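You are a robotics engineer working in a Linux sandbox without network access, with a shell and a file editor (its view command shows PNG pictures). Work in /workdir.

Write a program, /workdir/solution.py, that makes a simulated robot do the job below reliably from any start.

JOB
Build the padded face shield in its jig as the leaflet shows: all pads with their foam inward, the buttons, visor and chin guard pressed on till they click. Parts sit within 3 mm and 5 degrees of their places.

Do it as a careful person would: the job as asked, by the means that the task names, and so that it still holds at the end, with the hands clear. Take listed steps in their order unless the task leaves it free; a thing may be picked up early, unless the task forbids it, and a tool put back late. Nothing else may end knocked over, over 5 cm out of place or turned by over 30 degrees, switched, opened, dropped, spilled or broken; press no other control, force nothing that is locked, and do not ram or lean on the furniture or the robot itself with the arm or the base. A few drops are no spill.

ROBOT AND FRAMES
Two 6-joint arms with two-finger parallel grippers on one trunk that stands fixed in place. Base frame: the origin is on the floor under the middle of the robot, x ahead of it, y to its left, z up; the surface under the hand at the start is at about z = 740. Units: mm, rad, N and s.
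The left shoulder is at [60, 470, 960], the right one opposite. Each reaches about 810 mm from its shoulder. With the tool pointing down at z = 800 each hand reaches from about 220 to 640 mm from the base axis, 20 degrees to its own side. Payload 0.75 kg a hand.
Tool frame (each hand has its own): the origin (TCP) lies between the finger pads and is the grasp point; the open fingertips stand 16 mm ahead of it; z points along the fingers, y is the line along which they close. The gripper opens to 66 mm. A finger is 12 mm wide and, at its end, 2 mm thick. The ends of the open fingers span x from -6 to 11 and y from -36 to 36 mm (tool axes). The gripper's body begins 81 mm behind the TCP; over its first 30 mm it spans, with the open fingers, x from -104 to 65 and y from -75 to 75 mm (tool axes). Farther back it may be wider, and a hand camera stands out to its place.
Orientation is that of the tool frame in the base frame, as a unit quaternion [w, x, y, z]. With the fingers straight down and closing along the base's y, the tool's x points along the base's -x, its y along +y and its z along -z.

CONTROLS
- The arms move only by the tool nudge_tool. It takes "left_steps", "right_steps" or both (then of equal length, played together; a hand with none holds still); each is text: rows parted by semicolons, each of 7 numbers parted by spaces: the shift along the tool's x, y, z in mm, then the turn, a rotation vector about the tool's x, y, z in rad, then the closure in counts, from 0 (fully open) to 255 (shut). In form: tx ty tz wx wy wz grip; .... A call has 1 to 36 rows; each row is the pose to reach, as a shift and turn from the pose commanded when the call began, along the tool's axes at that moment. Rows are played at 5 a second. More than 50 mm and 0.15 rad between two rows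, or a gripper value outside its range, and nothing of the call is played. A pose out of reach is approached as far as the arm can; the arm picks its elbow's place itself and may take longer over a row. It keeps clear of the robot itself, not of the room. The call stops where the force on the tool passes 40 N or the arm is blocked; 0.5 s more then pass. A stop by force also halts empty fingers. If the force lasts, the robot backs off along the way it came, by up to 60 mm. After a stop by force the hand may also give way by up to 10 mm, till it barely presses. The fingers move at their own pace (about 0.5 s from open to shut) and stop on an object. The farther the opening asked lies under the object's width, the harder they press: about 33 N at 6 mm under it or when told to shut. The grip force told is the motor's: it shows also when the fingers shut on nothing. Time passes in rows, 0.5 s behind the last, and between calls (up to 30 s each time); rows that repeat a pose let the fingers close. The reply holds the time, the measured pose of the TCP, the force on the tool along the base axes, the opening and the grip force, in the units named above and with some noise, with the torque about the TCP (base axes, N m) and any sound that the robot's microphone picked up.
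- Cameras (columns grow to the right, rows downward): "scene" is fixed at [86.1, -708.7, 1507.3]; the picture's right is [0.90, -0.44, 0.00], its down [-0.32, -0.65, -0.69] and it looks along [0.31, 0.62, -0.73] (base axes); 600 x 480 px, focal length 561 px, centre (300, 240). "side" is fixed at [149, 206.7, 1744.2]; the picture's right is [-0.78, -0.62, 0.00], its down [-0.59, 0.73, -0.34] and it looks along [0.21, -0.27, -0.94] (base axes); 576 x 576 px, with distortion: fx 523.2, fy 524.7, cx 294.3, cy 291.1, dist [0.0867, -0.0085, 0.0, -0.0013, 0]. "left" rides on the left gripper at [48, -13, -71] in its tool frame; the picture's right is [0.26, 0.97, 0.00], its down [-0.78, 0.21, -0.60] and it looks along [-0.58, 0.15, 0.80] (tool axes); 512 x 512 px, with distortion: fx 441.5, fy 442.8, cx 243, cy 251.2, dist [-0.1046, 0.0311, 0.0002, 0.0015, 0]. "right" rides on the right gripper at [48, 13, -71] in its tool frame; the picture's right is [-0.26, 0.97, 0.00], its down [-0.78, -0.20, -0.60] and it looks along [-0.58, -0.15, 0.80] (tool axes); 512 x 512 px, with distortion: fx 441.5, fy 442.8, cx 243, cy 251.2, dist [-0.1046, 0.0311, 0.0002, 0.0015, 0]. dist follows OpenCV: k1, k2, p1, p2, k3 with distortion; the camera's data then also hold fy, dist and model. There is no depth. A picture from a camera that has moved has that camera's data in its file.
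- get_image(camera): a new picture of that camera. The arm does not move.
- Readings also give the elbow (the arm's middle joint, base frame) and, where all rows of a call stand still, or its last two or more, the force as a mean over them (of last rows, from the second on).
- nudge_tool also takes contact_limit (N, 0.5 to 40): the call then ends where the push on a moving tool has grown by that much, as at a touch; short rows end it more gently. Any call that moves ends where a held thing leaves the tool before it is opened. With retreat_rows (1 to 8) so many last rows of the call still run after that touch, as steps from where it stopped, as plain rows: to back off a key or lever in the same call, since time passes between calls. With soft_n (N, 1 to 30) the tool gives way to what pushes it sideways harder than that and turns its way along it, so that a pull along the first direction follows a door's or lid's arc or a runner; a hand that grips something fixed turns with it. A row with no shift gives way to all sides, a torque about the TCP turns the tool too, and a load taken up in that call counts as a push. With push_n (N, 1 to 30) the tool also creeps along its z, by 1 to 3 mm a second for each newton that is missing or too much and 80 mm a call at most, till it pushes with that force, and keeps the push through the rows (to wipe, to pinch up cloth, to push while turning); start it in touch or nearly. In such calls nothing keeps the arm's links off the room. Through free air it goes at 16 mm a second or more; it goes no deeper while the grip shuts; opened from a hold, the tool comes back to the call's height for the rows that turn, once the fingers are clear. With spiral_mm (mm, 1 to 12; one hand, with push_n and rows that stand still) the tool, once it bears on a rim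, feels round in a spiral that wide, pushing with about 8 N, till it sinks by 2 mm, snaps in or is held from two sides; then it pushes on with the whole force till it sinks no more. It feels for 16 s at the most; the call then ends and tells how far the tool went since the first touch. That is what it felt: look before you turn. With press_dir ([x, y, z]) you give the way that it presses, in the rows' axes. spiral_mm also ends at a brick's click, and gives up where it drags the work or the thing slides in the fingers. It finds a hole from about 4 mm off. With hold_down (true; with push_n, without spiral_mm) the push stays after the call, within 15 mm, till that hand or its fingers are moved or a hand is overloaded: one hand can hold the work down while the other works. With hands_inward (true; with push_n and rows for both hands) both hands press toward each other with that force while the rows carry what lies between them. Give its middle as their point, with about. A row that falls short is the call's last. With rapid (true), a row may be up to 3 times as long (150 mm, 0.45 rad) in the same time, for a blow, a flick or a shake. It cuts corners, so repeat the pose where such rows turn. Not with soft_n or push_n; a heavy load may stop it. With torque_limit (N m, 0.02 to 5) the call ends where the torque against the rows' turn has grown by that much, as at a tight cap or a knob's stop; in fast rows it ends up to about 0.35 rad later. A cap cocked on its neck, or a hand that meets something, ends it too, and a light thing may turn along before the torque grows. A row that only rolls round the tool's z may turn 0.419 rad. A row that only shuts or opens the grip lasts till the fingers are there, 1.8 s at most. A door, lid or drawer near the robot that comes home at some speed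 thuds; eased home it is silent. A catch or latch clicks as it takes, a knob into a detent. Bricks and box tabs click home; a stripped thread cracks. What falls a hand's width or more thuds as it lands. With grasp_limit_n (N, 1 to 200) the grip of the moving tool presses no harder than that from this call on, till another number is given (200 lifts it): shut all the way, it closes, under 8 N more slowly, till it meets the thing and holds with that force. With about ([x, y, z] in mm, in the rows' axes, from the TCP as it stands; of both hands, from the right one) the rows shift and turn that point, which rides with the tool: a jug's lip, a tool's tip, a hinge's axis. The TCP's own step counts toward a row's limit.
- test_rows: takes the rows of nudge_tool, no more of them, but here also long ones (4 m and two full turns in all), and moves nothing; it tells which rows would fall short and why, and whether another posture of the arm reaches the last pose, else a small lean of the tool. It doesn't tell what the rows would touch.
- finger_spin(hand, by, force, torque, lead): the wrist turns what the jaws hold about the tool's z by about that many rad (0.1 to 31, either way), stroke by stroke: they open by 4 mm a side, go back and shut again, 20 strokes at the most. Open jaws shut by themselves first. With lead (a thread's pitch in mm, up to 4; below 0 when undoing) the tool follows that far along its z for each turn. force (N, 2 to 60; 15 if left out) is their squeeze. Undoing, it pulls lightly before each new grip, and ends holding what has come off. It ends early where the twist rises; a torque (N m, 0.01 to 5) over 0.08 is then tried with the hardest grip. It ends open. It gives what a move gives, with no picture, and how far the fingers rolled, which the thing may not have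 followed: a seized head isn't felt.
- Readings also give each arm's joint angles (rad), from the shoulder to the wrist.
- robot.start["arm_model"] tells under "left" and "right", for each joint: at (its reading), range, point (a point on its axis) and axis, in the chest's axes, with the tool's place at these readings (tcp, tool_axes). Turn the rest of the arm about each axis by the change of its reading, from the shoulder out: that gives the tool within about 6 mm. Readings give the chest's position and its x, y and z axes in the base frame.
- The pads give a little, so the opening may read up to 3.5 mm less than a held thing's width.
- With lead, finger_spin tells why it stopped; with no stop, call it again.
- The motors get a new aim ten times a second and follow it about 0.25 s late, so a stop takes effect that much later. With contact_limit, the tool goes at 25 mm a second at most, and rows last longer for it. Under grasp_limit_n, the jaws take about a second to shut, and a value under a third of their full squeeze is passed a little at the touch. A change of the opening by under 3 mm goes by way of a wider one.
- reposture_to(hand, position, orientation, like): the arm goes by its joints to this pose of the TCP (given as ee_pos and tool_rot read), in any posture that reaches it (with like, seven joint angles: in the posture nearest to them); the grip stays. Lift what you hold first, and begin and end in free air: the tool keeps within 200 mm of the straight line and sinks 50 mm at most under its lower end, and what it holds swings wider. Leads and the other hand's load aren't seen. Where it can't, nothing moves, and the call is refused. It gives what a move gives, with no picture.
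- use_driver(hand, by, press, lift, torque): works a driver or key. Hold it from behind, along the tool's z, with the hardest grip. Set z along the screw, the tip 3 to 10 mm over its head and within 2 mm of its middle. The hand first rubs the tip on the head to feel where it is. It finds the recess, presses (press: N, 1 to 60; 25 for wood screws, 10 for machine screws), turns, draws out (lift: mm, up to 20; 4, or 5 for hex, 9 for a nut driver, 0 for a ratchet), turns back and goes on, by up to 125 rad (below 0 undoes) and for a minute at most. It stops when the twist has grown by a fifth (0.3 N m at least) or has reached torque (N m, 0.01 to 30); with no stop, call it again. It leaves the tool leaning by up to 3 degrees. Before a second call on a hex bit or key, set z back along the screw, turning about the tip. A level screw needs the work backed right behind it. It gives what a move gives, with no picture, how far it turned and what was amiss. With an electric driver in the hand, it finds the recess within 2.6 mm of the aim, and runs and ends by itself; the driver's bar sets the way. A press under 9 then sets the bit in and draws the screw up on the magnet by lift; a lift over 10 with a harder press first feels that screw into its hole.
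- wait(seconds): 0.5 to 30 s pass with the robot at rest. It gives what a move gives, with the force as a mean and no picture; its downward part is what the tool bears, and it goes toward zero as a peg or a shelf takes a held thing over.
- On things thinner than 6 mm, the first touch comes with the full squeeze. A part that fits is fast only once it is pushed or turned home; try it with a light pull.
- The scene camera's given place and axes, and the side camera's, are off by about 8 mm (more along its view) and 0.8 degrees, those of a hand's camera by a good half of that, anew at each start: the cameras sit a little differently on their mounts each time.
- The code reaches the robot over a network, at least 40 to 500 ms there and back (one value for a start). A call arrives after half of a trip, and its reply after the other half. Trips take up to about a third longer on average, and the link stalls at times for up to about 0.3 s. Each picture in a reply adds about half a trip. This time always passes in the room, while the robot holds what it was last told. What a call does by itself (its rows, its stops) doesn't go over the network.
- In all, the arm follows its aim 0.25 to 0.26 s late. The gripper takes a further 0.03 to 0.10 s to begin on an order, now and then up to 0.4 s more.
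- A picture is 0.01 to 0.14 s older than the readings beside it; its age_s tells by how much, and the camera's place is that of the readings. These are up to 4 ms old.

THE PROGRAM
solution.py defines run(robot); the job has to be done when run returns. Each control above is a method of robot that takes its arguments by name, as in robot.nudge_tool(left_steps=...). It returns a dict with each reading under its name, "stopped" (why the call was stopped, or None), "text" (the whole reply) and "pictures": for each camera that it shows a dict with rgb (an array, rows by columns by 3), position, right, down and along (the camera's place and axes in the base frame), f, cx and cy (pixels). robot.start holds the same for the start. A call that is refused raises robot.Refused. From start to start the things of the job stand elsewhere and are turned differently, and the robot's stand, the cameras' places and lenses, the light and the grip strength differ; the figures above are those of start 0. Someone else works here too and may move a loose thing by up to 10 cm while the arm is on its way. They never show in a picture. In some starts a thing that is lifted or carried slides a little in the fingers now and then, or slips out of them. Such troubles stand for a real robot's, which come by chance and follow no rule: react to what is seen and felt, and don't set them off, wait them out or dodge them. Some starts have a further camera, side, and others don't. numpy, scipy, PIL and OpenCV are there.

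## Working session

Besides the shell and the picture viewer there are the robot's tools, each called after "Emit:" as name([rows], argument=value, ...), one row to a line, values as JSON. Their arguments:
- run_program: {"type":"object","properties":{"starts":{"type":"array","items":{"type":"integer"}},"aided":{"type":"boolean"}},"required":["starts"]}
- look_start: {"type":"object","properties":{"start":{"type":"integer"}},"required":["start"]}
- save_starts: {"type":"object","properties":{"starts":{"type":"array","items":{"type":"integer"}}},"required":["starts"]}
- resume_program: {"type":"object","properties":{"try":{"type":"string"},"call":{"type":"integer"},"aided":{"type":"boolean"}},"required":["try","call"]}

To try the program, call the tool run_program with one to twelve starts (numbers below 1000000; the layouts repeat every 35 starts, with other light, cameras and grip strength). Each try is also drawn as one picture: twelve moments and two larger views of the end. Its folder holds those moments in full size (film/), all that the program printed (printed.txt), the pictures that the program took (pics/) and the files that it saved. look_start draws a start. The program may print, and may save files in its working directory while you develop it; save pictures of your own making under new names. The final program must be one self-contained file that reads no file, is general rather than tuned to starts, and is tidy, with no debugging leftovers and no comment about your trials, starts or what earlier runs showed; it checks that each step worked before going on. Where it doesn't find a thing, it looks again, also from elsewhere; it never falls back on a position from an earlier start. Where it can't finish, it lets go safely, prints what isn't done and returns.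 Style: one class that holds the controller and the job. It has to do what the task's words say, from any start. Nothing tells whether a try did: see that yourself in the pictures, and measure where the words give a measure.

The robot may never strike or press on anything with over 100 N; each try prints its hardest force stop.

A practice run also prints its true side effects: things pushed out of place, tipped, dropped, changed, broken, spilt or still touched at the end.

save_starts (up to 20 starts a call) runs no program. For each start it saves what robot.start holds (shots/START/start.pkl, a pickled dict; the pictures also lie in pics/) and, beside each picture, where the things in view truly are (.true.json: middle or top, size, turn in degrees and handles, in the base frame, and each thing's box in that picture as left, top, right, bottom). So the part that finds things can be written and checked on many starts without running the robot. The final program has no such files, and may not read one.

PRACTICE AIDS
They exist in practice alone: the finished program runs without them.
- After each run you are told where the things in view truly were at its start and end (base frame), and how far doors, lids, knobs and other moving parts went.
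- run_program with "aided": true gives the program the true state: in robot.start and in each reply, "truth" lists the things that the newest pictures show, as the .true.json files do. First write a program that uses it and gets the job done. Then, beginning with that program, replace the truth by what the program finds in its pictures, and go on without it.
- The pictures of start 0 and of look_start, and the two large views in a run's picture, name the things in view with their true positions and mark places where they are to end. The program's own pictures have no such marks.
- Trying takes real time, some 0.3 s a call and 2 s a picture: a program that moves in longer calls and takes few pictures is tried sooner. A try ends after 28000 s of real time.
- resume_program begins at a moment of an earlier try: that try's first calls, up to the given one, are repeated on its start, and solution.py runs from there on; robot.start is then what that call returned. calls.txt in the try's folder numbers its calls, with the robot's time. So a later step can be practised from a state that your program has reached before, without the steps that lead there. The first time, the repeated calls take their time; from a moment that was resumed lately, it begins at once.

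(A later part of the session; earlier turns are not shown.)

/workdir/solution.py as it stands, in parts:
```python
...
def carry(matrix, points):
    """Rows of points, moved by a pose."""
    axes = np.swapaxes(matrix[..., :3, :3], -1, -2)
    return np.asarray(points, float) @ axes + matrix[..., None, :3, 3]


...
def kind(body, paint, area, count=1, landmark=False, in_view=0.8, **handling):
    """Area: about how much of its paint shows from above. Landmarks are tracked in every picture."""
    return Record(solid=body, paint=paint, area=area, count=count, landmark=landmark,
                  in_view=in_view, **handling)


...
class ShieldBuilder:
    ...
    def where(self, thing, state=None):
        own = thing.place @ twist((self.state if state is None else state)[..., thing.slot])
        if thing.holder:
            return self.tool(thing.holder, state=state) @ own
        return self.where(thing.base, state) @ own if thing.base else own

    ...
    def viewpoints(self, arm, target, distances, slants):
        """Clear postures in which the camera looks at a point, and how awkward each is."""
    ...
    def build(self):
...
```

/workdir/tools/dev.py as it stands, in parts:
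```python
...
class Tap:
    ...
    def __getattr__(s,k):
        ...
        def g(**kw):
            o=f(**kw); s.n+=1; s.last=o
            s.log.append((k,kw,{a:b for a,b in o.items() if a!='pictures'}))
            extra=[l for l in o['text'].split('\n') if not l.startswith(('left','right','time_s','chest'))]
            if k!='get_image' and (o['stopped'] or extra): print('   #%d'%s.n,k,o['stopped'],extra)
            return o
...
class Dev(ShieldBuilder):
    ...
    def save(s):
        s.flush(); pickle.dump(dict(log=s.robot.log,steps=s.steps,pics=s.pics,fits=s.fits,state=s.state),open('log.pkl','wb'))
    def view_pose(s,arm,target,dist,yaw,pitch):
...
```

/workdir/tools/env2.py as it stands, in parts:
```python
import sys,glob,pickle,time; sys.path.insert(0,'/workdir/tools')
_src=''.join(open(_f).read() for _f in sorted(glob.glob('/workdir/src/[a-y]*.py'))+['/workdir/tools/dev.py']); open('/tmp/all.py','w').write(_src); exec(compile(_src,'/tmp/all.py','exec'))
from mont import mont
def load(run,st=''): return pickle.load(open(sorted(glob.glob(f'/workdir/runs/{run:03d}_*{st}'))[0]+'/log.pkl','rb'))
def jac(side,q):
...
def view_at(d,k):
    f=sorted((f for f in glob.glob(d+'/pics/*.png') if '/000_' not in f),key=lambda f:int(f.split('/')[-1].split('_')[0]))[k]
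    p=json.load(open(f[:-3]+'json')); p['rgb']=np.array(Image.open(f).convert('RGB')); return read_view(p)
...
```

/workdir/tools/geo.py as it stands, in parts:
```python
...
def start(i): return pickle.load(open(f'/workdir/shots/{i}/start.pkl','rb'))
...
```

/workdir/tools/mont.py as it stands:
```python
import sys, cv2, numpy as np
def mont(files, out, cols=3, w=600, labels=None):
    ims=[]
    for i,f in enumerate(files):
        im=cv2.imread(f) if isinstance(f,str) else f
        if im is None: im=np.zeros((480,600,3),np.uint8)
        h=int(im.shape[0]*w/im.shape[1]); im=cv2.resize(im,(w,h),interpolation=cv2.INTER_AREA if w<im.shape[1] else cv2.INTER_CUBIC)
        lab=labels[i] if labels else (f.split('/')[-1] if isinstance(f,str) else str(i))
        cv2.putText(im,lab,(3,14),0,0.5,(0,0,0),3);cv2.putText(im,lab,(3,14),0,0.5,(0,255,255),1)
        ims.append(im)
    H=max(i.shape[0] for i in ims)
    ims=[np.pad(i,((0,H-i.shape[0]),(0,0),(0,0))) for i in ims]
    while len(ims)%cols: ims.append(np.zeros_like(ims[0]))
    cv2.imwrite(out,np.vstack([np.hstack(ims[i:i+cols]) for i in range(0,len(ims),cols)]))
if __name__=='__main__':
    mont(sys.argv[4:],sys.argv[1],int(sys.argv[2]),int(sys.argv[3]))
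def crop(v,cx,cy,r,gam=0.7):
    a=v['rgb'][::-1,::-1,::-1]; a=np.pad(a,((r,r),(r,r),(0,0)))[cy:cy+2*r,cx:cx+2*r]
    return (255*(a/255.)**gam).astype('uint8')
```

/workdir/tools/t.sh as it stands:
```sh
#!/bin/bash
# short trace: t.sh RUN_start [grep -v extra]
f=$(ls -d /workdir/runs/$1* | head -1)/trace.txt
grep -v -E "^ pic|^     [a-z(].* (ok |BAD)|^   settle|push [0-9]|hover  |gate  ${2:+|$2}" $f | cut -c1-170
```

Emit:
run_program(starts=[0])

```text
start 0: the program ran to its end; ended at 746 s after 462 calls; force stops 0; side effects: none; picture: runs/026_start0/film.png
truly, at the start (base frame, mm): shield frame middle [347.0, 224.0, 753.0], turned 171.0 degrees; back strap middle [558.0, 225.0, 747.0], turned 48.0 degrees; wide pad middle [600.0, -379.0, 749.0], turned -42.0 degrees; wide pad middle [440.0, -192.0, 749.0], turned -50.0 degrees; wide pad middle [526.0, -223.0, 749.0], turned 158.0 degrees; wide pad middle [310.0, -257.0, 749.0], turned 95.0 degrees; temple pad middle [581.0, -224.0, 749.0], turned 86.0 degrees; temple pad middle [270.0, -197.0, 749.0], turned -156.0 degrees; strap button middle [286.0, -359.0, 746.0], turned 140.0 degrees; strap button middle [291.0, -102.0, 746.0], turned -160.0 degrees; shield visor middle [431.0, -449.0, 820.0], turned 166.0 degrees; chin guard middle [377.0, -275.0, 747.0], turned 90.0 degrees
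truly, at the end (base frame, mm): shield frame middle [501.0, -276.0, 762.0], turned 63.0 degrees; back strap middle [588.0, -322.0, 768.0], turned 62.0 degrees; wide pad middle [600.0, -379.0, 749.0], turned -42.0 degrees; wide pad middle [436.0, -188.0, 749.0], turned -51.0 degrees; wide pad middle [527.0, -223.0, 749.0], turned 157.0 degrees; wide pad middle [472.0, -253.0, 749.0], turned 80.0 degrees; temple pad middle [582.0, -224.0, 749.0], turned 87.0 degrees; temple pad middle [270.0, -197.0, 749.0], turned -156.0 degrees; strap button middle [606.0, -251.0, 785.0], turned -33.0 degrees; strap button middle [540.0, -378.0, 773.0], turned -21.0 degrees; shield visor middle [431.0, -449.0, 820.0], turned 166.0 degrees; chin guard middle [378.0, -281.0, 747.0], turned 88.0 degrees; clip packet middle [410.0, -580.0, 751.0], turned -95.0 degrees; ear saver bundle middle [320.0, -630.0, 750.0], turned -86.0 degrees; elastic roll middle [410.0, -680.0, 750.0], turned -90.0 degrees; pad packet middle [510.0, -640.0, 751.0], turned -95.0 degrees
calls 462 pics 119 cpu 136 setbacks 11 stuck 2 Not fitted: wide pad, wide pad, wide pad, wide pad, temple pad, temple pad, visor, chin guard.
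```

```bash
cd /workdir; tools/t.sh 026
```

```text
   #5 new jig (461.6 -18.7 740.0 | 0.0 -0.0 yaw 2.4)
   #5 new wide pad (312.4 -269.3 740.0 | 0.0 -0.0 yaw -82.9)
   #5 new wide pad (448.1 -193.8 740.0 | 0.0 -0.0 yaw 132.5)
   #5 new wide pad (530.4 -229.3 740.0 | 0.0 -0.0 yaw -19.9)
   #5 new temple pad (582.7 -224.1 740.0 | 0.0 -0.0 yaw -92.5)
   #8 new button (295.0 -110.3 740.0 | 0.0 -0.0 yaw 30.6)
   #10 new frame (350.2 234.2 740.0 | 0.0 -0.0 yaw -98.5)
   #10 new temple pad (276.9 -208.9 740.0 | 0.0 -0.0 yaw 26.2)
   #14 new strap (549.1 233.5 740.0 | 0.0 -0.0 yaw 138.0)
   #24 new button (288.7 -361.1 740.0 | 0.0 -0.0 yaw -9.1)
   #26 new wide pad (607.3 -375.4 740.0 | 0.0 -0.0 yaw 137.4)
   #26 new visor (428.4 -480.1 740.0 | 0.0 -0.0 yaw -103.8)
   #28 new chin guard (368.7 -276.6 740.0 | 0.0 -0.0 yaw -179.4)
   #32 ===== frame left cost 2.3 [343.83 187.22]
   #43 picked left [ 0.69 -0.86  0.63] [-0.02  0.1  -0.09] gap 2.3
      pressed  #63 (-0.2 0.1 -0.9 | -0.2 -0.8 yaw 0.2) doubt 0.70 sdz 0.5 F [ 13.7 -12.1  -0.9] gap 2.3
      end      #68 (0.5 0.6 0.0 | -0.0 -0.0 yaw 0.5) doubt 0.22 sdz 0.2
   #72 ===== strap left cost 1.5 [565.96 219.74]
Setback: the strap is not where it was.
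   #85 ===== strap left cost 1.5 [566.19 220.71]
Setback: the strap is not where it was.
   #96 ===== strap left cost 1.6 [566.09 220.13]
Setback: the strap is not where it was.
   #109 ===== strap left cost 2.1 [566.   220.49]
   #121 picked left [ 0.67 -0.28  0.62] [-0.19 -0.74  0.24] gap 2.3
      pressed  #145 (1.0 -1.3 2.4 | -0.7 -0.7 yaw -0.1) doubt 0.64 sdz 0.6 F [-9.4 12.6 11.3] gap 2.3
      end      #150 (0.5 -0.8 1.5 | -0.5 0.4 yaw -0.1) doubt 0.23 sdz 0.3
   #155 ===== button left cost 1.6 [ 294.38 -102.8 ]
   #167 picked left [ 1.51  0.75 -0.04] [-0.75 -0.14  0.32] gap 15.8
   #185 nudge_tool None ['heard: snap']
      pressed  #185 (-0.0 -0.7 -0.2 | -0.2 -0.8 yaw -0.0) doubt 0.56 sdz 0.6 F [-3.1  3.5  6.4] gap 15.8
      snapped  #189 (-0.3 -0.6 -0.1 | -0.2 -0.7 yaw -0.0) doubt 1.00 sdz 2.0
   #192 ===== button right cost 2.0 [ 289.81 -359.36]
   #203 picked right [-0.07 -0.3  -0.41] [-0.95  0.27  0.11] gap 16.0
   #222 nudge_tool None ['heard: snap']
      pressed  #222 (0.5 -0.3 0.0 | 0.4 -0.5 yaw 0.2) doubt 0.62 sdz 0.7 F [3.7 5.7 4.2] gap 16.0
      snapped  #226 (0.5 -0.2 0.0 | 0.4 -0.5 yaw 0.2) doubt 1.00 sdz 2.0
   #228 ===== wide pad right cost 6.3 [ 311.4 -257.9]
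   #238 picked right [-0.14  0.59 -0.42] [-0.04 -0.06  0.13] gap 34.9
      stuck    #261 (0.3 -0.6 3.2 | -0.7 -0.9 yaw 0.4) doubt 0.61 sdz 0.6 F [12.2 14.   2.2] gap 34.9
      stuck    #288 (0.0 -1.2 3.9 | 0.3 -0.9 yaw 0.3) doubt 0.45 sdz 0.5 F [11.8 14.9  3.3] gap 34.9
Setback: the wide pad cannot be lined up.
   #306 ===== wide pad right cost 6.1 [ 460.7  -249.06]
Setback: the wide pad is not where it was.
   #313 forget wide pad [ 529.56 -224.46]
   #313 ===== wide pad right cost 6.3 [ 460.7  -247.12]
Setback: the wide pad is not where it was.
   #326 forget chin guard [ 378.24 -274.66]
   #326 forget wide pad [ 457.97 -248.69]
   #328 new wide pad (457.0 -245.3 740.0 | 0.0 -0.0 yaw -119.1)
   #328 new chin guard (369.7 -274.8 740.0 | 0.0 -0.0 yaw -179.6)
   #330 forget wide pad [ 457.42 -246.41]
   #330 new wide pad (530.3 -226.0 740.0 | 0.0 -0.0 yaw -22.2)
   #332 forget wide pad [ 531.29 -224.39]
   #332 new wide pad (454.3 -249.4 740.0 | 0.0 -0.0 yaw -119.8)
   #334 forget wide pad [ 446.3  -189.31]
   #334 forget wide pad [ 456.27 -250.42]
   #334 forget temple pad [ 582.45 -222.78]
   #334 new wide pad (530.3 -225.7 740.0 | 0.0 -0.0 yaw -21.4)
   #344 new wide pad (456.4 -241.7 740.0 | 0.0 -0.0 yaw -119.3)
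   #346 new wide pad (445.8 -186.0 740.0 | 0.0 -0.0 yaw 127.9)
   #348 forget wide pad [ 458.57 -242.35]
Setback: things are not where they were.
   #352 forget chin guard [ 378.3  -274.67]
   #352 new temple pad (580.8 -222.0 740.0 | 0.0 -0.0 yaw -92.5)
   #354 new wide pad (456.9 -250.6 740.0 | 0.0 -0.0 yaw -121.1)
   #357 ===== wide pad right cost 6.1 [ 457.92 -251.09]
   #365 picked right [-1.47 -0.47  1.79] [-0.3  -0.72  0.14] gap 35.1
Setback: the wide pad cannot be lined up.
   #387 new chin guard (371.1 -281.2 740.0 | 0.0 -0.0 yaw 178.4)
   #387 ===== wide pad right cost 6.9 [ 369.61 -189.15]
   #398 picked right [ 0.7   0.09 -1.85] [-0.04 -0.75  0.08] gap 34.9
Setback: the wide pad cannot be lined up.
   #419 forget wide pad [ 442.31 -186.68]
   #419 ===== wide pad right cost 6.1 [ 465.89 -252.05]
Setback: the wide pad is not where it was.
   #426 forget chin guard [ 377.91 -280.05]
   #426 forget wide pad [ 465.88 -252.05]
   #428 forget temple pad [ 581.14 -221.25]
   #430 new wide pad (442.9 -184.4 740.0 | 0.0 -0.0 yaw 129.8)
   #430 new chin guard (368.3 -277.6 740.0 | 0.0 -0.0 yaw 178.1)
   #439 forget wide pad [ 440.99 -185.29]
   #441 forget chin guard [ 377.8  -279.58]
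   #441 new wide pad (442.9 -183.8 740.0 | 0.0 -0.0 yaw 129.2)
   #445 new temple pad (578.6 -221.5 740.0 | 0.0 -0.0 yaw -90.8)
   #445 new chin guard (368.9 -279.1 740.0 | 0.0 -0.0 yaw 177.5)
   #447 forget temple pad [ 581.36 -221.8 ]
   #451 forget wide pad [ 529.33 -223.31]
   #451 new temple pad (580.1 -221.1 740.0 | 0.0 -0.0 yaw -94.0)
   #455 new wide pad (480.0 -252.3 740.0 | 0.0 -0.0 yaw 79.9)
   #457 new wide pad (528.0 -225.4 740.0 | 0.0 -0.0 yaw -23.5)
   #459 forget wide pad [ 478.47 -251.73]
   #459 forget temple pad [ 582.46 -222.14]
Setback: things are not where they were.
Not fitted: wide pad, wide pad, wide pad, wide pad, temple pad, temple pad, visor, chin guard.
```

View /workdir/runs/026_start0/film.png

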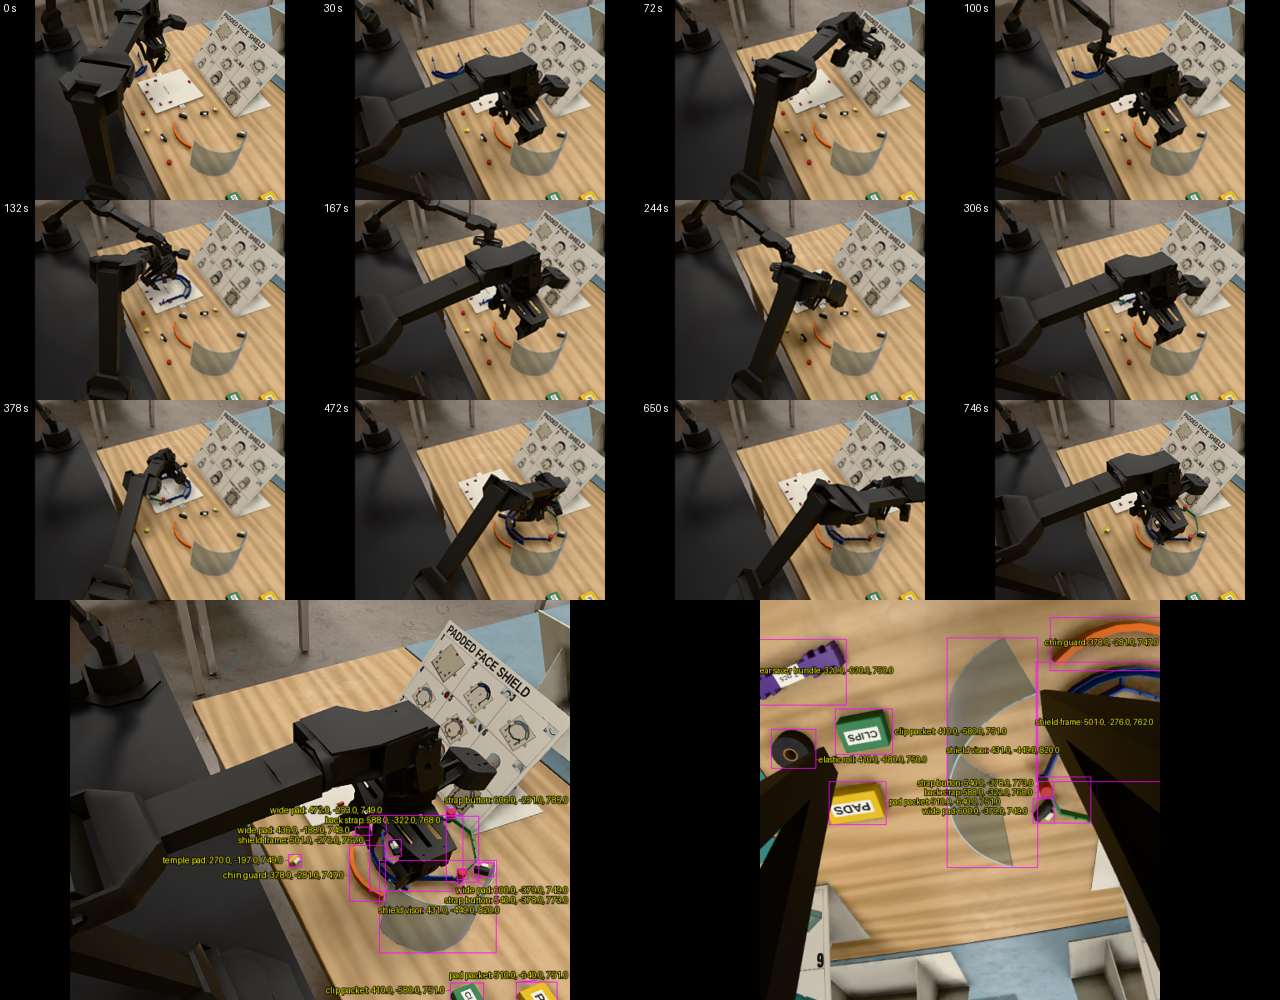

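```bash
cd /workdir; cat tools/p.sh tools/ov.py; sed -n '/#238 picked/,/cannot be lined/p' runs/026_start0/trace.txt | grep -v -E "^     (jig|strap|wide pad|temple pad|chin guard|visor) ok" | cut -c1-150 | head -90; sed -n '/#72 =====/,/Setback/p' runs/026_start0/trace.txt | cut -c1-150
```

```text
#!/bin/bash
# p.sh run[_start] from to : main lines only
d=$(ls -d /workdir/runs/$(printf %03d ${1%%_*})_*${1#*_} 2>/dev/null | head -1); [[ $1 != *_* ]] && d=$(ls -d /workdir/runs/$(printf %03d $1)_* | head -1)
sed -n "/$2/,/${3:-ZZZZ}/p" $d/printed.txt | cut -c1-170
import sys,glob,cv2,numpy as np
# usage: ov.py run[_start] n n n ... [-s size] 
a=sys.argv[1:]; size=700
if '-s' in a: i=a.index('-s'); size=int(a[i+1]); del a[i:i+2]
r=a[0].split('_'); d=sorted(glob.glob('/workdir/runs/%03d_*%s'%(int(r[0]),'start'+r[1] if len(r)>1 else '')))[0]
ims=[]
for n in a[1:]:
    n,*c=n.split(':'); f=glob.glob(d+'/o%03d_*.jpg'%int(n))[0]; im=cv2.imread(f)
    if c: x,y,w=map(int,c); im=im[y:y+w,x:x+w]
    im=cv2.resize(im,(size,size),interpolation=cv2.INTER_AREA if im.shape[0]>size else cv2.INTER_CUBIC); cv2.putText(im,f[-10:-4],(5,20),0,0.7,(255,255,255),2); ims.append(im)
cols=min(len(ims),max(1,1500//size))
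while len(ims)%cols: ims.append(ims[0]*0)
cv2.imwrite('/workdir/v/a.png',np.vstack([np.hstack(ims[i:i+cols]) for i in range(0,len(ims),cols)]))
   #238 picked right [-0.14  0.59 -0.42] [-0.04 -0.06  0.13] gap 34.9
 pic o060_r #240 (327.6 -255.3 789.0 | 0.0 -27.8 yaw -174.7) gap 34.9
     chin guard BAD share 0.25 n 21 surprise 0.7 [ 0.4  0.5 -0. ] [ 0.  -0.  -0.1]
 pic o061_r #244 (522.6 -19.8 795.9 | 0.4 -27.8 yaw 0.4) gap 34.9
     frame ok  share 0.92 n 123 surprise 10.0 [ 0.1  0.5 -0.7] [ 0.5  0.6 -0.1]
      hover    #244 (-0.7 0.8 30.1 | -1.5 0.8 yaw 0.2) doubt 0.56 sdz 0.6 F [1.6 1.8 4.6] gap 34.9
      hover    #244 (-0.7 0.8 30.1 | -1.5 0.8 yaw 0.2) doubt 0.56 sdz 0.6 F [1.6 1.8 4.6] gap 34.9
      hover    #244 (-0.7 0.8 30.1 | -1.5 0.8 yaw 0.2) doubt 0.56 sdz 0.6 F [1.6 1.8 4.6] gap 34.9
      hover    #244 (-0.7 0.8 30.1 | -1.5 0.8 yaw 0.2) doubt 0.56 sdz 0.6 F [1.6 1.8 4.6] gap 34.9
      hover    #244 (-0.7 0.8 30.1 | -1.5 0.8 yaw 0.2) doubt 0.56 sdz 0.6 F [1.6 1.8 4.6] gap 34.9
   settle 1 calls, left 0.59 [ 0.54  0.06 -0.84]
 pic o062_r #246 (524.0 -19.0 780.9 | 0.0 -26.5 yaw -0.3) gap 34.9
     frame ok  share 0.68 n 113 surprise 9.7 [0.2 0.5 0.8] [ 0.4  0.3 -0.1]
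 pic o063_l #247 (295.4 451.7 1052.2 | 0.0 0.1 yaw 180.0) gap 65.7
   settle 5 calls, left 0.73 [ 0.44 -0.46 -0.45]
      gate     #252 (-0.5 -0.4 13.0 | -0.9 0.4 yaw -0.3) doubt 0.57 sdz 0.5 F [ 9.4 11.4 -2.5] gap 34.9
      push 0   #253 (-0.1 0.7 7.6 | -0.8 0.3 yaw 0.1) F [12.2 13.6 -3.6] gap 34.9
      push 0   #254 (0.3 -0.2 7.2 | -0.1 -0.6 yaw -0.0) F [ 0.5  1.9 -0.4] gap 34.9
   settle 0 calls, left 0.53 [0.18 0.28 1.42]
 pic o064_r #255 (523.2 -18.8 774.4 | -0.9 -25.8 yaw -0.5) gap 34.9
     frame ok  share 0.70 n 103 surprise 5.9 [-0.6  0.2  0.3] [0.3 0.2 0.1]
 pic o065_l #256 (295.4 451.7 1052.3 | 0.0 0.1 yaw 180.0) gap 65.7
   settle 2 calls, left 0.44 [ 0.25 -0.24  0.08]
      gate     #258 (-0.2 -0.3 4.9 | -0.7 -0.3 yaw 0.3) doubt 0.53 sdz 0.5 F [11.5 13.5 -2.9] gap 34.9
      push 0   #259 (0.4 0.0 3.2 | -0.8 -0.4 yaw 0.4) F [13.2 17.  -1. ] gap 34.9
      push 0   #260 (-0.3 0.3 3.3 | -0.2 -0.5 yaw 0.6) F [-2.8 -2.3 -0.5] gap 34.9
      push 3   #261 (0.3 -0.6 3.2 | -0.7 -0.9 yaw 0.4) F [12.2 14.   2.2] gap 34.9
      stuck    #261 (0.3 -0.6 3.2 | -0.7 -0.9 yaw 0.4) doubt 0.61 sdz 0.6 F [12.2 14.   2.2] gap 34.9
 pic o066_r #264 (521.0 -19.1 795.6 | -0.4 -25.0 yaw -0.2) gap 34.9
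     frame ok  share 0.92 n 140 surprise 8.9 [-0.5 -1.4 -1. ] [0.1 0.  0.1]
      hover    #264 (1.6 1.9 29.1 | -1.2 0.0 yaw -0.2) doubt 0.50 sdz 0.5 F [-11.6 -13.    0.6] gap 34.9
      hover    #264 (1.6 1.9 29.1 | -1.2 0.0 yaw -0.2) doubt 0.50 sdz 0.5 F [-11.6 -13.    0.6] gap 34.9
      hover    #264 (1.6 1.9 29.1 | -1.2 0.0 yaw -0.2) doubt 0.50 sdz 0.5 F [-11.6 -13.    0.6] gap 34.9
      hover    #264 (1.6 1.9 29.1 | -1.2 0.0 yaw -0.2) doubt 0.50 sdz 0.5 F [-11.6 -13.    0.6] gap 34.9
      hover    #264 (1.6 1.9 29.1 | -1.2 0.0 yaw -0.2) doubt 0.50 sdz 0.5 F [-11.6 -13.    0.6] gap 34.9
   settle 3 calls, left 1.80 [-0.18  1.74  1.28]
 pic o067_r #268 (522.2 -18.4 783.4 | -0.8 -23.9 yaw -0.2) gap 34.9
     frame ok  share 0.76 n 118 surprise 12.2 [0.8 0.6 0.5] [ 0.4  0.1 -0. ]
 pic o068_l #269 (295.3 451.7 1052.4 | 0.0 0.1 yaw 180.0) gap 65.7
   settle 5 calls, left 0.44 [-0.05 -0.22  1.08]
      gate     #274 (-0.1 0.1 14.6 | -0.4 -0.6 yaw -0.1) doubt 0.53 sdz 0.5 F [12.3 14.2 -2.3] gap 34.9
      push 0   #275 (-2.0 0.6 7.7 | -0.5 -0.5 yaw 0.2) F [13.  14.6 -2.8] gap 34.9
      push 0   #276 (-0.7 0.1 8.2 | -0.7 -0.8 yaw 0.2) F [ 8.2  9.8 -1.6] gap 34.9
      push 3   #277 (-1.2 1.1 6.2 | -0.4 -0.8 yaw 0.5) F [ 7.9  9.8 -2.3] gap 34.9
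   settle 2 calls, left 0.68 [-0.22  0.32  0.29]
 pic o069_r #280 (522.2 -19.9 773.2 | -1.7 -23.7 yaw -0.0) gap 34.9
     frame ok  share 0.69 n 91 surprise 10.0 [-1.3 -0.1 -0.1] [ 0.2  0.1 -0.1]
 pic o070_l #281 (295.3 451.7 1052.5 | 0.0 0.1 yaw 180.0) gap 65.7
   settle 5 calls, left 0.88 [ 0.1  -0.76  0.27]
      gate     #286 (-0.7 -0.1 5.1 | -0.1 -1.0 yaw 0.7) doubt 0.34 sdz 0.5 F [12.6 13.9 -2.6] gap 34.9
      push 0   #287 (-0.0 -1.1 4.1 | 0.3 -0.9 yaw 0.3) F [-14.1 -15.7   5.3] gap 34.9
      push 3   #288 (0.0 -1.2 3.9 | 0.3 -0.9 yaw 0.3) F [11.8 14.9  3.3] gap 34.9
      stuck    #288 (0.0 -1.2 3.9 | 0.3 -0.9 yaw 0.3) doubt 0.45 sdz 0.5 F [11.8 14.9  3.3] gap 34.9
 pic o071_r #291 (522.4 -19.0 800.6 | -0.4 -23.8 yaw -0.2) gap 34.9
     frame BAD share 0.17 n 33 surprise 17.7 [ 1.  -2.3  0. ] [-0.2 -0.1  0. ]
      hover    #291 (1.4 0.7 33.2 | -1.5 -0.1 yaw 0.0) doubt 0.65 sdz 0.7 F [ 0.9  0.6 -6.6] gap 34.9
      hover    #291 (1.4 0.7 33.2 | -1.5 -0.1 yaw 0.0) doubt 0.65 sdz 0.7 F [ 0.9  0.6 -6.6] gap 34.9
      hover    #291 (1.4 0.7 33.2 | -1.5 -0.1 yaw 0.0) doubt 0.65 sdz 0.7 F [ 0.9  0.6 -6.6] gap 34.9
      hover    #291 (1.4 0.7 33.2 | -1.5 -0.1 yaw 0.0) doubt 0.65 sdz 0.7 F [ 0.9  0.6 -6.6] gap 34.9
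      hover    #291 (1.4 0.7 33.2 | -1.5 -0.1 yaw 0.0) doubt 0.65 sdz 0.7 F [ 0.9  0.6 -6.6] gap 34.9
Setback: the wide pad cannot be lined up.
   #72 ===== strap left cost 1.5 [565.96 219.74]
 pic o023_l #74 (576.2 206.7 796.8 | -0.2 6.8 yaw -132.4) gap 18.9
     strap ok  share 0.61 n 67 surprise 16.9 [ 0.5 -0.4 -3. ] [ 0.8 -0.   0.5]
   settle 3 calls, left 0.90 [-0.82 -0.08 -1.35]
   settle 1 calls, left 1.00 [-0.07 -0.96  0.58]
   settle 2 calls, left 0.50 [0.21 0.24 0.99]
 pic o024_l #81 (579.5 212.1 759.7 | -0.2 7.5 yaw -131.5) gap 18.9
     strap BAD share 0.46 n 41 surprise 0.9 [-0.1 -0.3  0.3] [ 0.1 -0.  -0.1]
Setback: the strap is not where it was.
```

```bash
cd /workdir; rm -f v/a.png; python3 tools/ov.py 26 23 24 61 64 69 71 -s 740; grep -n "pad" runs/016_start2/printed.txt | head -5; sed -n '/===== wide pad/,$p' runs/016_start2/printed.txt | grep -v -E "^ pic|^     [a-z].* (ok |BAD)" | cut -c1-140 | head -60
```

```text
170:     temple pad ok  share 0.72 n 104 surprise 2.0 [-0.09  0.08  0.61] [ 0.38  0.27 -0.55]
179:     temple pad ok  share 0.75 n 83 surprise 3.3 [0.94 0.04 0.08] [ 0.21  0.02 -0.13]
234:===== wide pad left cost inf call 192
237:     wide pad ok  share 0.61 n 111 surprise 1.0 [0.12 0.07 0.35] [-0.02 -0.28  0.5 ]
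238:     temple pad ok  share 0.54 n 76 surprise 2.0 [-0.32  1.08 -0.05] [-0.12  0.01 -0.05]
===== wide pad left cost inf call 192
stopover 5.0785341005626705 (262.6 -95.6 740.0 | 0.0 -0.0 yaw 150.0)
   settle 3 calls, left 1.20 [-0.71 -0.38 -3.41]
   settle 3 calls, left 1.16 [ 1.01  0.55 -0.12]
   settle 2 calls, left 1.19 [-0.94 -0.67 -0.78]
off [ 0.07 -0.12  0.83] [-0.74 -0.49  0.24] gap 17.1
   settle 1 calls, left 1.55 [-0.64 -1.28 -1.79]
   settle 1 calls, left 1.10 [-0.12 -1.04  0.29]
   settle 1 calls, left 0.70 [0.13 0.58 1.32]
   settle 1 calls, left 1.50 [-0.09  1.44  1.49]
   settle 3 calls, left 1.60 [ 1.26 -0.57  2.2 ]
   settle 3 calls, left 4.13 [ 1.25 -1.22 14.79]
   settle 2 calls, left 5.99 [ 1.25 -1.22 22.79]
off [  7.98   0.64 -21.07] [2.15 0.4  0.24] gap 0.0
   settle 2 calls, left 3.82 [ 3.52 -1.27  3.01]
   settle 1 calls, left 0.57 [-0.2   0.34  1.54]
   settle 3 calls, left 0.33 [-0.14  0.11 -0.97]
      entry (0.9 -0.8 13.7 | 0.3 -0.2 yaw -0.2) F [ 3.3 -1.3  1.9] gap 0.0
      h 12.0 (1.5 0.4 13.7 | 0.6 -0.4 yaw -0.1) F [-14.4  10.6   2. ] gap 0.0
      h 9.6 (-0.7 0.4 9.7 | 0.7 0.2 yaw -0.1) F [-17.7  13.4   2.6] gap 0.0
      h 7.2 (-1.4 -1.0 7.5 | 0.3 0.3 yaw -0.4) F [-15.1  10.8   1.8] gap 0.0
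      h 4.8 (0.8 0.3 3.8 | 0.7 -0.2 yaw 0.0) F [0.5 0.2 1.1] gap 0.0
      h 2.4 (-0.4 -0.2 3.3 | 0.7 -0.1 yaw -0.3) F [-18.3  12.8   2.1] gap 0.0
      h 0.0 (0.1 0.5 0.8 | 0.8 -0.2 yaw -0.3) F [ 7.1 -4.5  2. ] gap 0.0
      F 4 (1.6 3.6 -4.8 | 1.3 -0.6 yaw -0.7) F [ 3.5 -2.7  2. ] gap 0.0
      F 8 (6.4 5.1 -12.3 | 1.4 -1.6 yaw -0.8) F [0.2 0.9 1.9] gap 0.0
      F 12 (9.9 7.7 -19.2 | 2.0 -2.6 yaw -0.9) F [-5.4  3.7  3.6] gap 0.0
      relieved (12.8 10.6 -27.5 | 2.7 -2.8 yaw -0.6) F [ 14.  -10.2  -4. ] gap 0.0
      open (12.8 10.6 -27.5 | 2.7 -2.8 yaw -0.6) F [ 15.7 -12.3  -4.6] gap 9.9
      end (12.8 10.6 -27.5 | 2.7 -2.8 yaw -0.6) F [10.1 -6.9 -6.5] gap 9.9
===== wide pad right cost 7.547655796554201 call 263
   settle 3 calls, left 1.32 [ 1.13  0.65 -0.86]
   settle 1 calls, left 0.75 [-0.5  -0.05  2.16]
   settle 1 calls, left 0.59 [0.52 0.17 0.88]
off [ 0.11  0.83 -0.39] [-0.18 -0.16  0.01] gap 34.8
   settle 1 calls, left 0.86 [-0.49 -0.65 -0.41]
   settle 1 calls, left 0.83 [ 0.55 -0.35  2.06]
   settle 4 calls, left 0.42 [-0.33  0.06 -0.52]
      entry (0.0 -0.1 14.6 | -0.1 -0.1 yaw 0.3) F [-7.6 -8.9  4.4] gap 34.8
      h 12.0 (0.1 -0.3 13.4 | -0.1 -0.2 yaw 0.1) F [-7.6 -9.7  5.4] gap 34.8
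      h 9.6 (0.4 -0.2 10.7 | -0.1 -0.5 yaw -0.1) F [-6.3 -8.8  4.6] gap 34.8
      h 7.2 (0.3 -0.6 6.6 | -0.0 -0.2 yaw 0.3) F [ -7.3 -10.    3.7] gap 34.8
      h 4.8 (-0.6 -0.4 6.4 | 0.0 0.1 yaw 0.1) F [-5.3 -8.5  4.6] gap 34.8
      h 2.4 (0.3 1.1 0.8 | 0.5 -0.4 yaw -0.0) F [-11.8 -15.    4.9] gap 34.8
      h 0.0 (1.3 -0.7 1.0 | 0.1 0.0 yaw 0.3) F [-10.4 -12.3   7. ] gap 34.8
      F 4 (0.5 -0.6 0.8 | 0.4 0.0 yaw 0.2) F [-4.4 -4.6  9.2] gap 34.8
      F 8 (0.9 -1.1 2.1 | 0.4 -0.0 yaw 0.2) F [-5.6 -7.  13.5] gap 34.8
      F 12 (0.7 -0.5 0.7 | 0.7 0.0 yaw 0.2) F [-4.7 -6.1 15.8] gap 34.8
      relieved (2.2 -1.2 2.4 | 1.1 -0.0 yaw 0.1) F [-11.5 -14.4   2.5] gap 34.8
      open (2.2 -1.2 2.4 | 1.1 -0.0 yaw 0.1) F [-2.  -2.4 -0.6] gap 44.9
      end (2.2 -1.2 2.4 | 1.1 -0.0 yaw 0.1) F [13.9 17.8 -8.2] gap 44.9
===== wide pad right cost 2.5091235635195113 call 302
   settle 3 calls, left 0.96 [ 0.47 -0.14 -3.24]
   settle 3 calls, left 0.98 [ 0.28  0.93 -0.54]
   settle 2 calls, left 0.66 [ 0.1  -0.63 -0.38]
off [-0.58 -0.31  0.52] [ 0.16 -0.7  -0.26] gap 17.4
   settle 2 calls, left 0.84 [ 0.77  0.13 -0.67]
   settle 2 calls, left 1.43 [ 0.33 -1.38  0.51]
   settle 8 calls, left 1.58 [1.23 0.92 1.37]
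      entry (1.3 0.2 15.9 | -0.3 0.7 yaw -0.2) F [-14.6 -12.8   2.2] gap 17.4
```

View /workdir/v/a.png

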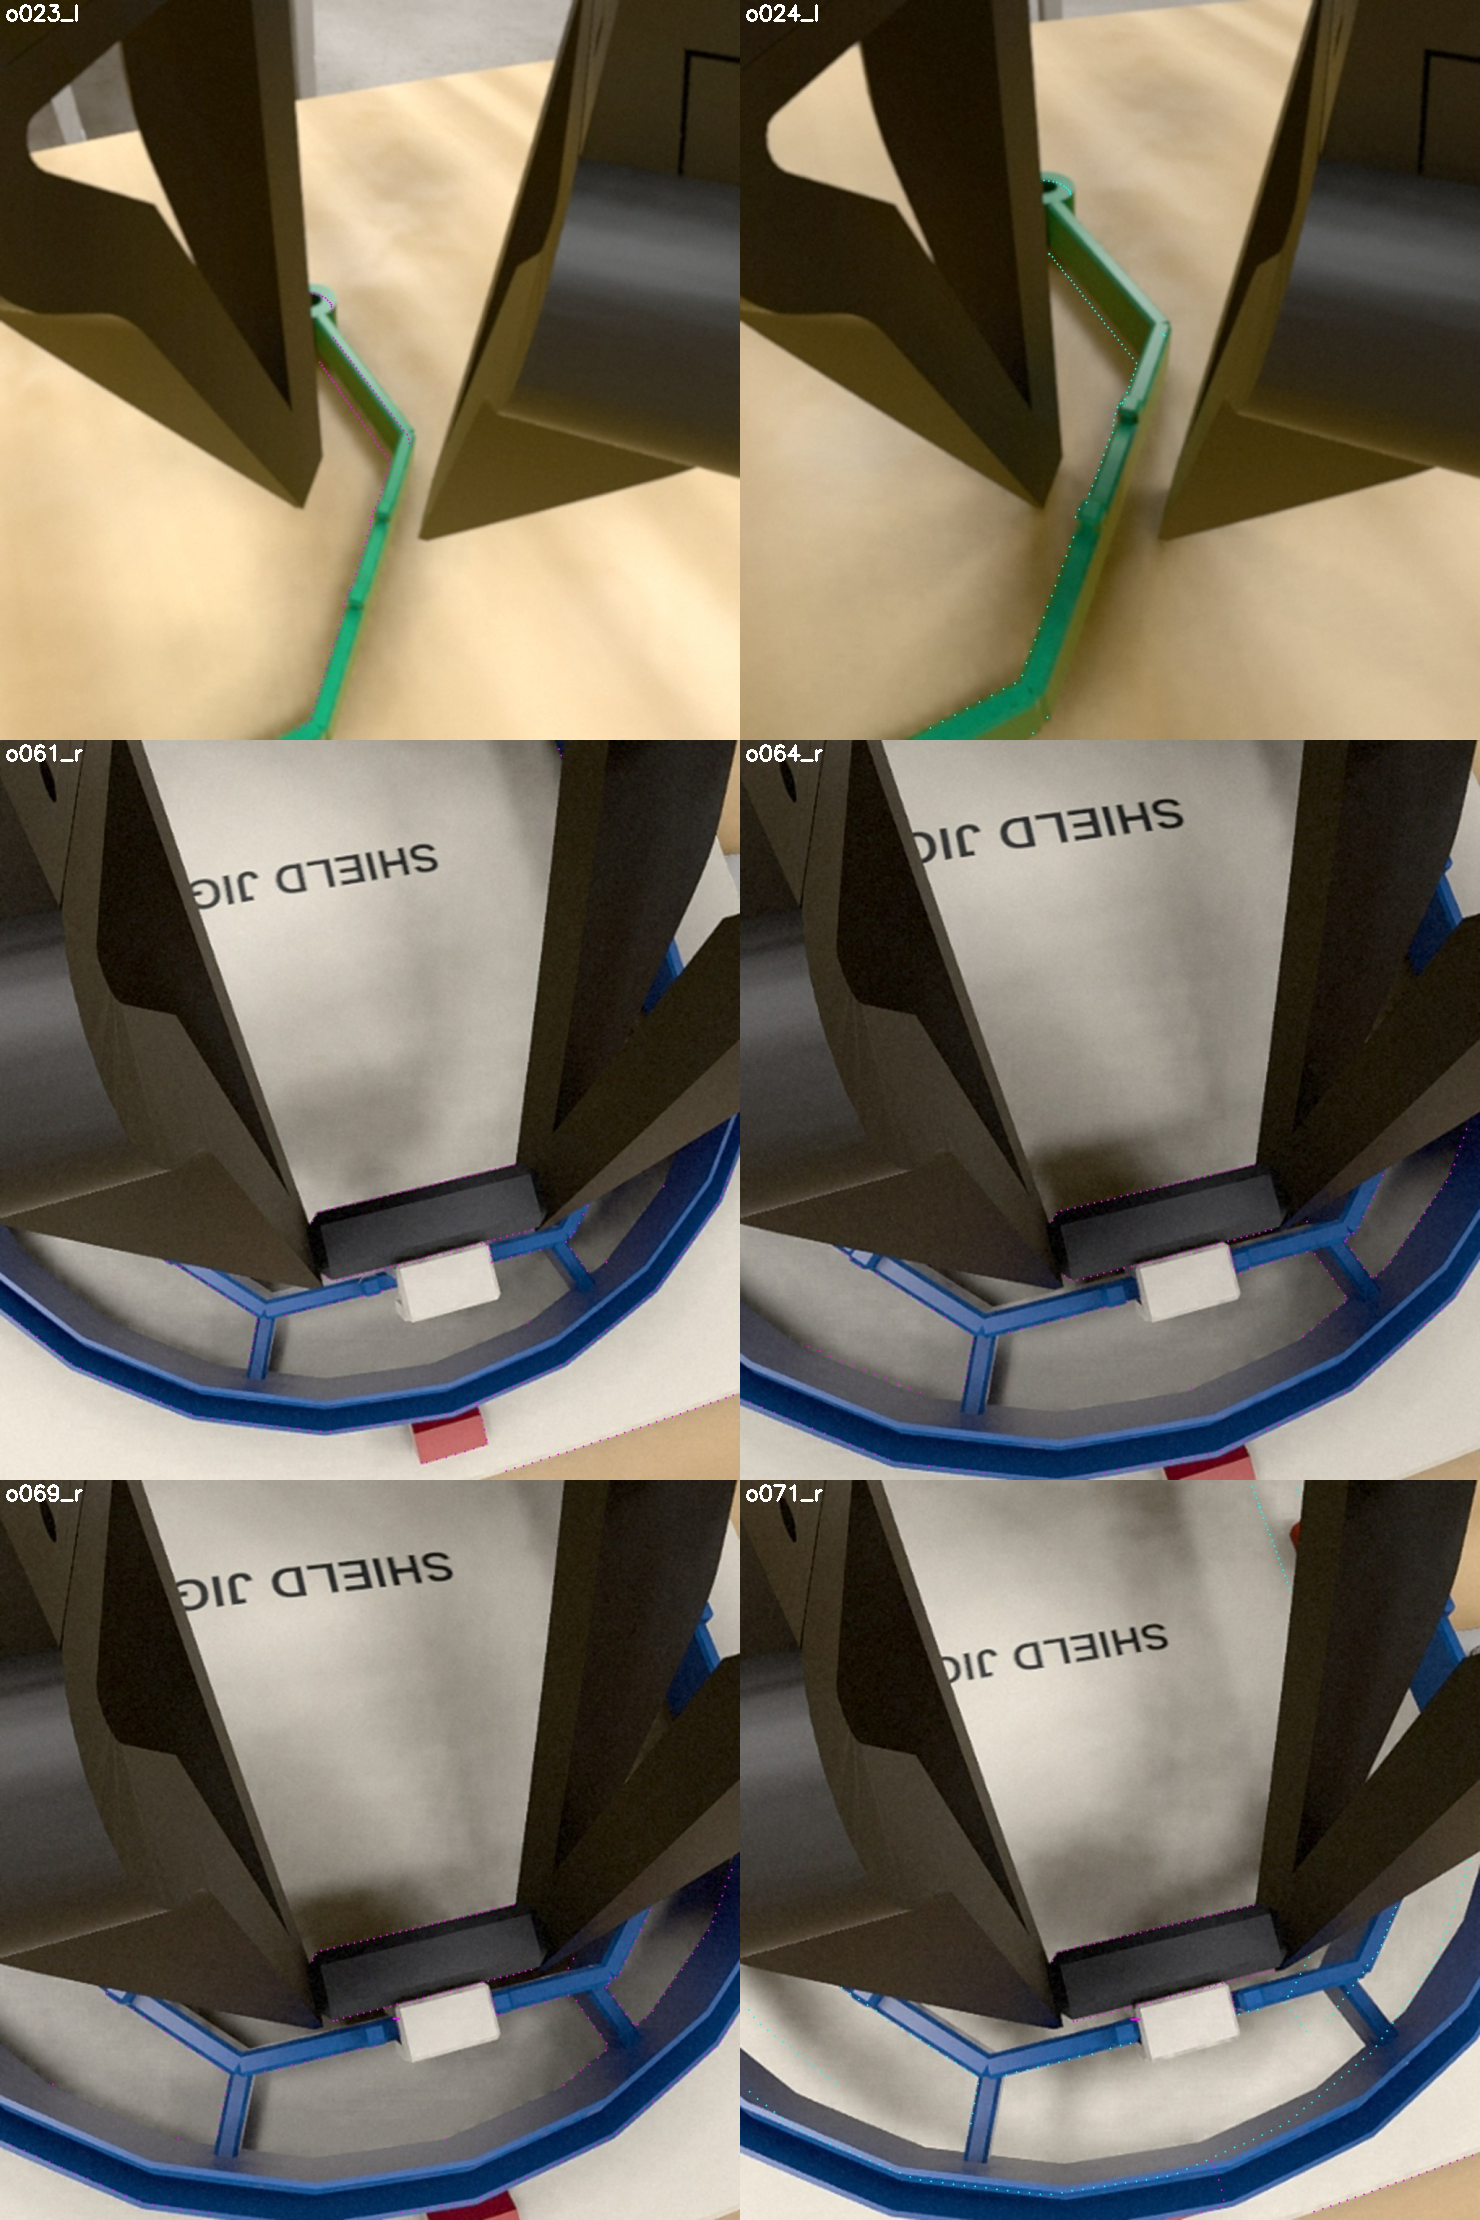

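```bash
cd /workdir; cat > tools/rep.py <<'E'
"""replay(run, start, call, where): runs that try's own solution.py on its logged replies; gives the builder and the module's names"""
import sys,glob,pickle,json,os,io,contextlib,numpy as np
from PIL import Image
sys.path.insert(0,'/workdir/tools'); import geo
class Halt(BaseException): pass
def pic(f):
    p=json.load(open(f[:-3]+'json')); p['rgb']=np.array(Image.open(f).convert('RGB')); return p
class Replay:
    Refused=type('Refused',(Exception,),{})
    def __init__(s,d,stop):
        s.d=d; P=pickle.load(open(d+'/log.pkl','rb')); s.log=P['log']; s.n=0; s.stop=stop
        s.start=dict(P.get('start') or geo.start(int(d.split('start')[-1])))
        s.start['pictures']={h:pic(d+f'/pics/000_{h}.png') for h in ('left','right','scene')}
        s.files=sorted((f for f in glob.glob(d+'/pics/*.png') if '/000_' not in f),key=lambda f:int(f.split('/')[-1].split('_')[0])); s.k=0
    def __getattr__(s,name):
        def call(**kw):
            if s.n>=s.stop: raise Halt
            k,a,o=s.log[s.n]; assert k==name,(s.n,k,name); s.n+=1; o=dict(o)
            if k=='get_image': o['pictures']={a['camera']:pic(s.files[s.k])}; s.k+=1
            return o
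        return call
def replay(run,start,call,method=None):
    d=glob.glob('/workdir/runs/%03d_start%s'%(run,start))[0]; G={}
    exec(compile(open(d+'/solution.py').read(),d+'/solution.py','exec'),G); G['Dev'].flush=lambda s:None
    r=Replay(d,call+(method is not None)*999)
    if method:
        old=getattr(G['Dev'],method)
        def hook(s,*a,**kw):
            if r.n>=call: s.args=a; setattr(G['Dev'],method,old); raise Halt
            return old(s,*a,**kw)
        setattr(G['Dev'],method,hook)
    with contextlib.redirect_stdout(io.StringIO()):
        b=G['Dev'](r)
        try: b.build()
        except Halt: pass
    return b,G
def freeze(b,G,name):
    """state of a builder, to be thawed into the present code"""
    st={k:v for k,v in b.__dict__.items() if k not in ('robot','fits','marks','steps','pics','cur')}
    pickle.dump(st,open(f'/tmp/{name}.pkl','wb'))
def thaw(cls,name):
    b=cls.__new__(cls); b.__dict__.update(pickle.load(open(f'/tmp/{name}.pkl','rb'))); return b
E
sed -i "s/pickle.dump(dict(log=s.robot.log,/pickle.dump(dict(start={k:v for k,v in s.robot.start.items() if k!='pictures'},log=s.robot.log,/" tools/dev.py
export OMP_NUM_THREADS=1; time python3 - <<'E'
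exec(open('/workdir/tools/rep.py').read())
b,G=replay(26,0,244,'watch'); freeze(b,G,'a'); print(b.robot.n)
E
cat > /tmp/q.py <<'E'
exec(open('/workdir/tools/env2.py').read()); from rep import thaw
b=thaw(ShieldBuilder,'a'); arm,thing,base=b.args
target=carry(b.where(thing),thing.kind.keys).mean(0); print(target)
for D in (160,200,250,300):
  for sl in (0.4,0.75,1.1,1.3):
    j,c=b.viewpoints(arm,target,[D],[sl]); print(D,sl,len(j),c.min() if len(j) else '')
E
python3 /tmp/q.py
```

```text
244
[539.94 -19.98 781.28]
160 0.4 0 
160 0.75 0 
160 1.1 0 
160 1.3 0 
200 0.4 0 
200 0.75 0 
200 1.1 0 
200 1.3 2 0.3543598265531455
250 0.4 0 
250 0.75 4 0.3841572590149904
250 1.1 6 0.15351323064957706
250 1.3 5 0.36924567625637955
300 0.4 2 0.2838123853737176
300 0.75 10 0.1923860540294298
300 1.1 10 0.15863410928243843
300 1.3 7 0.33863539551449123
real	1m12.943s
user	1m10.132s
sys	0m2.596s
```

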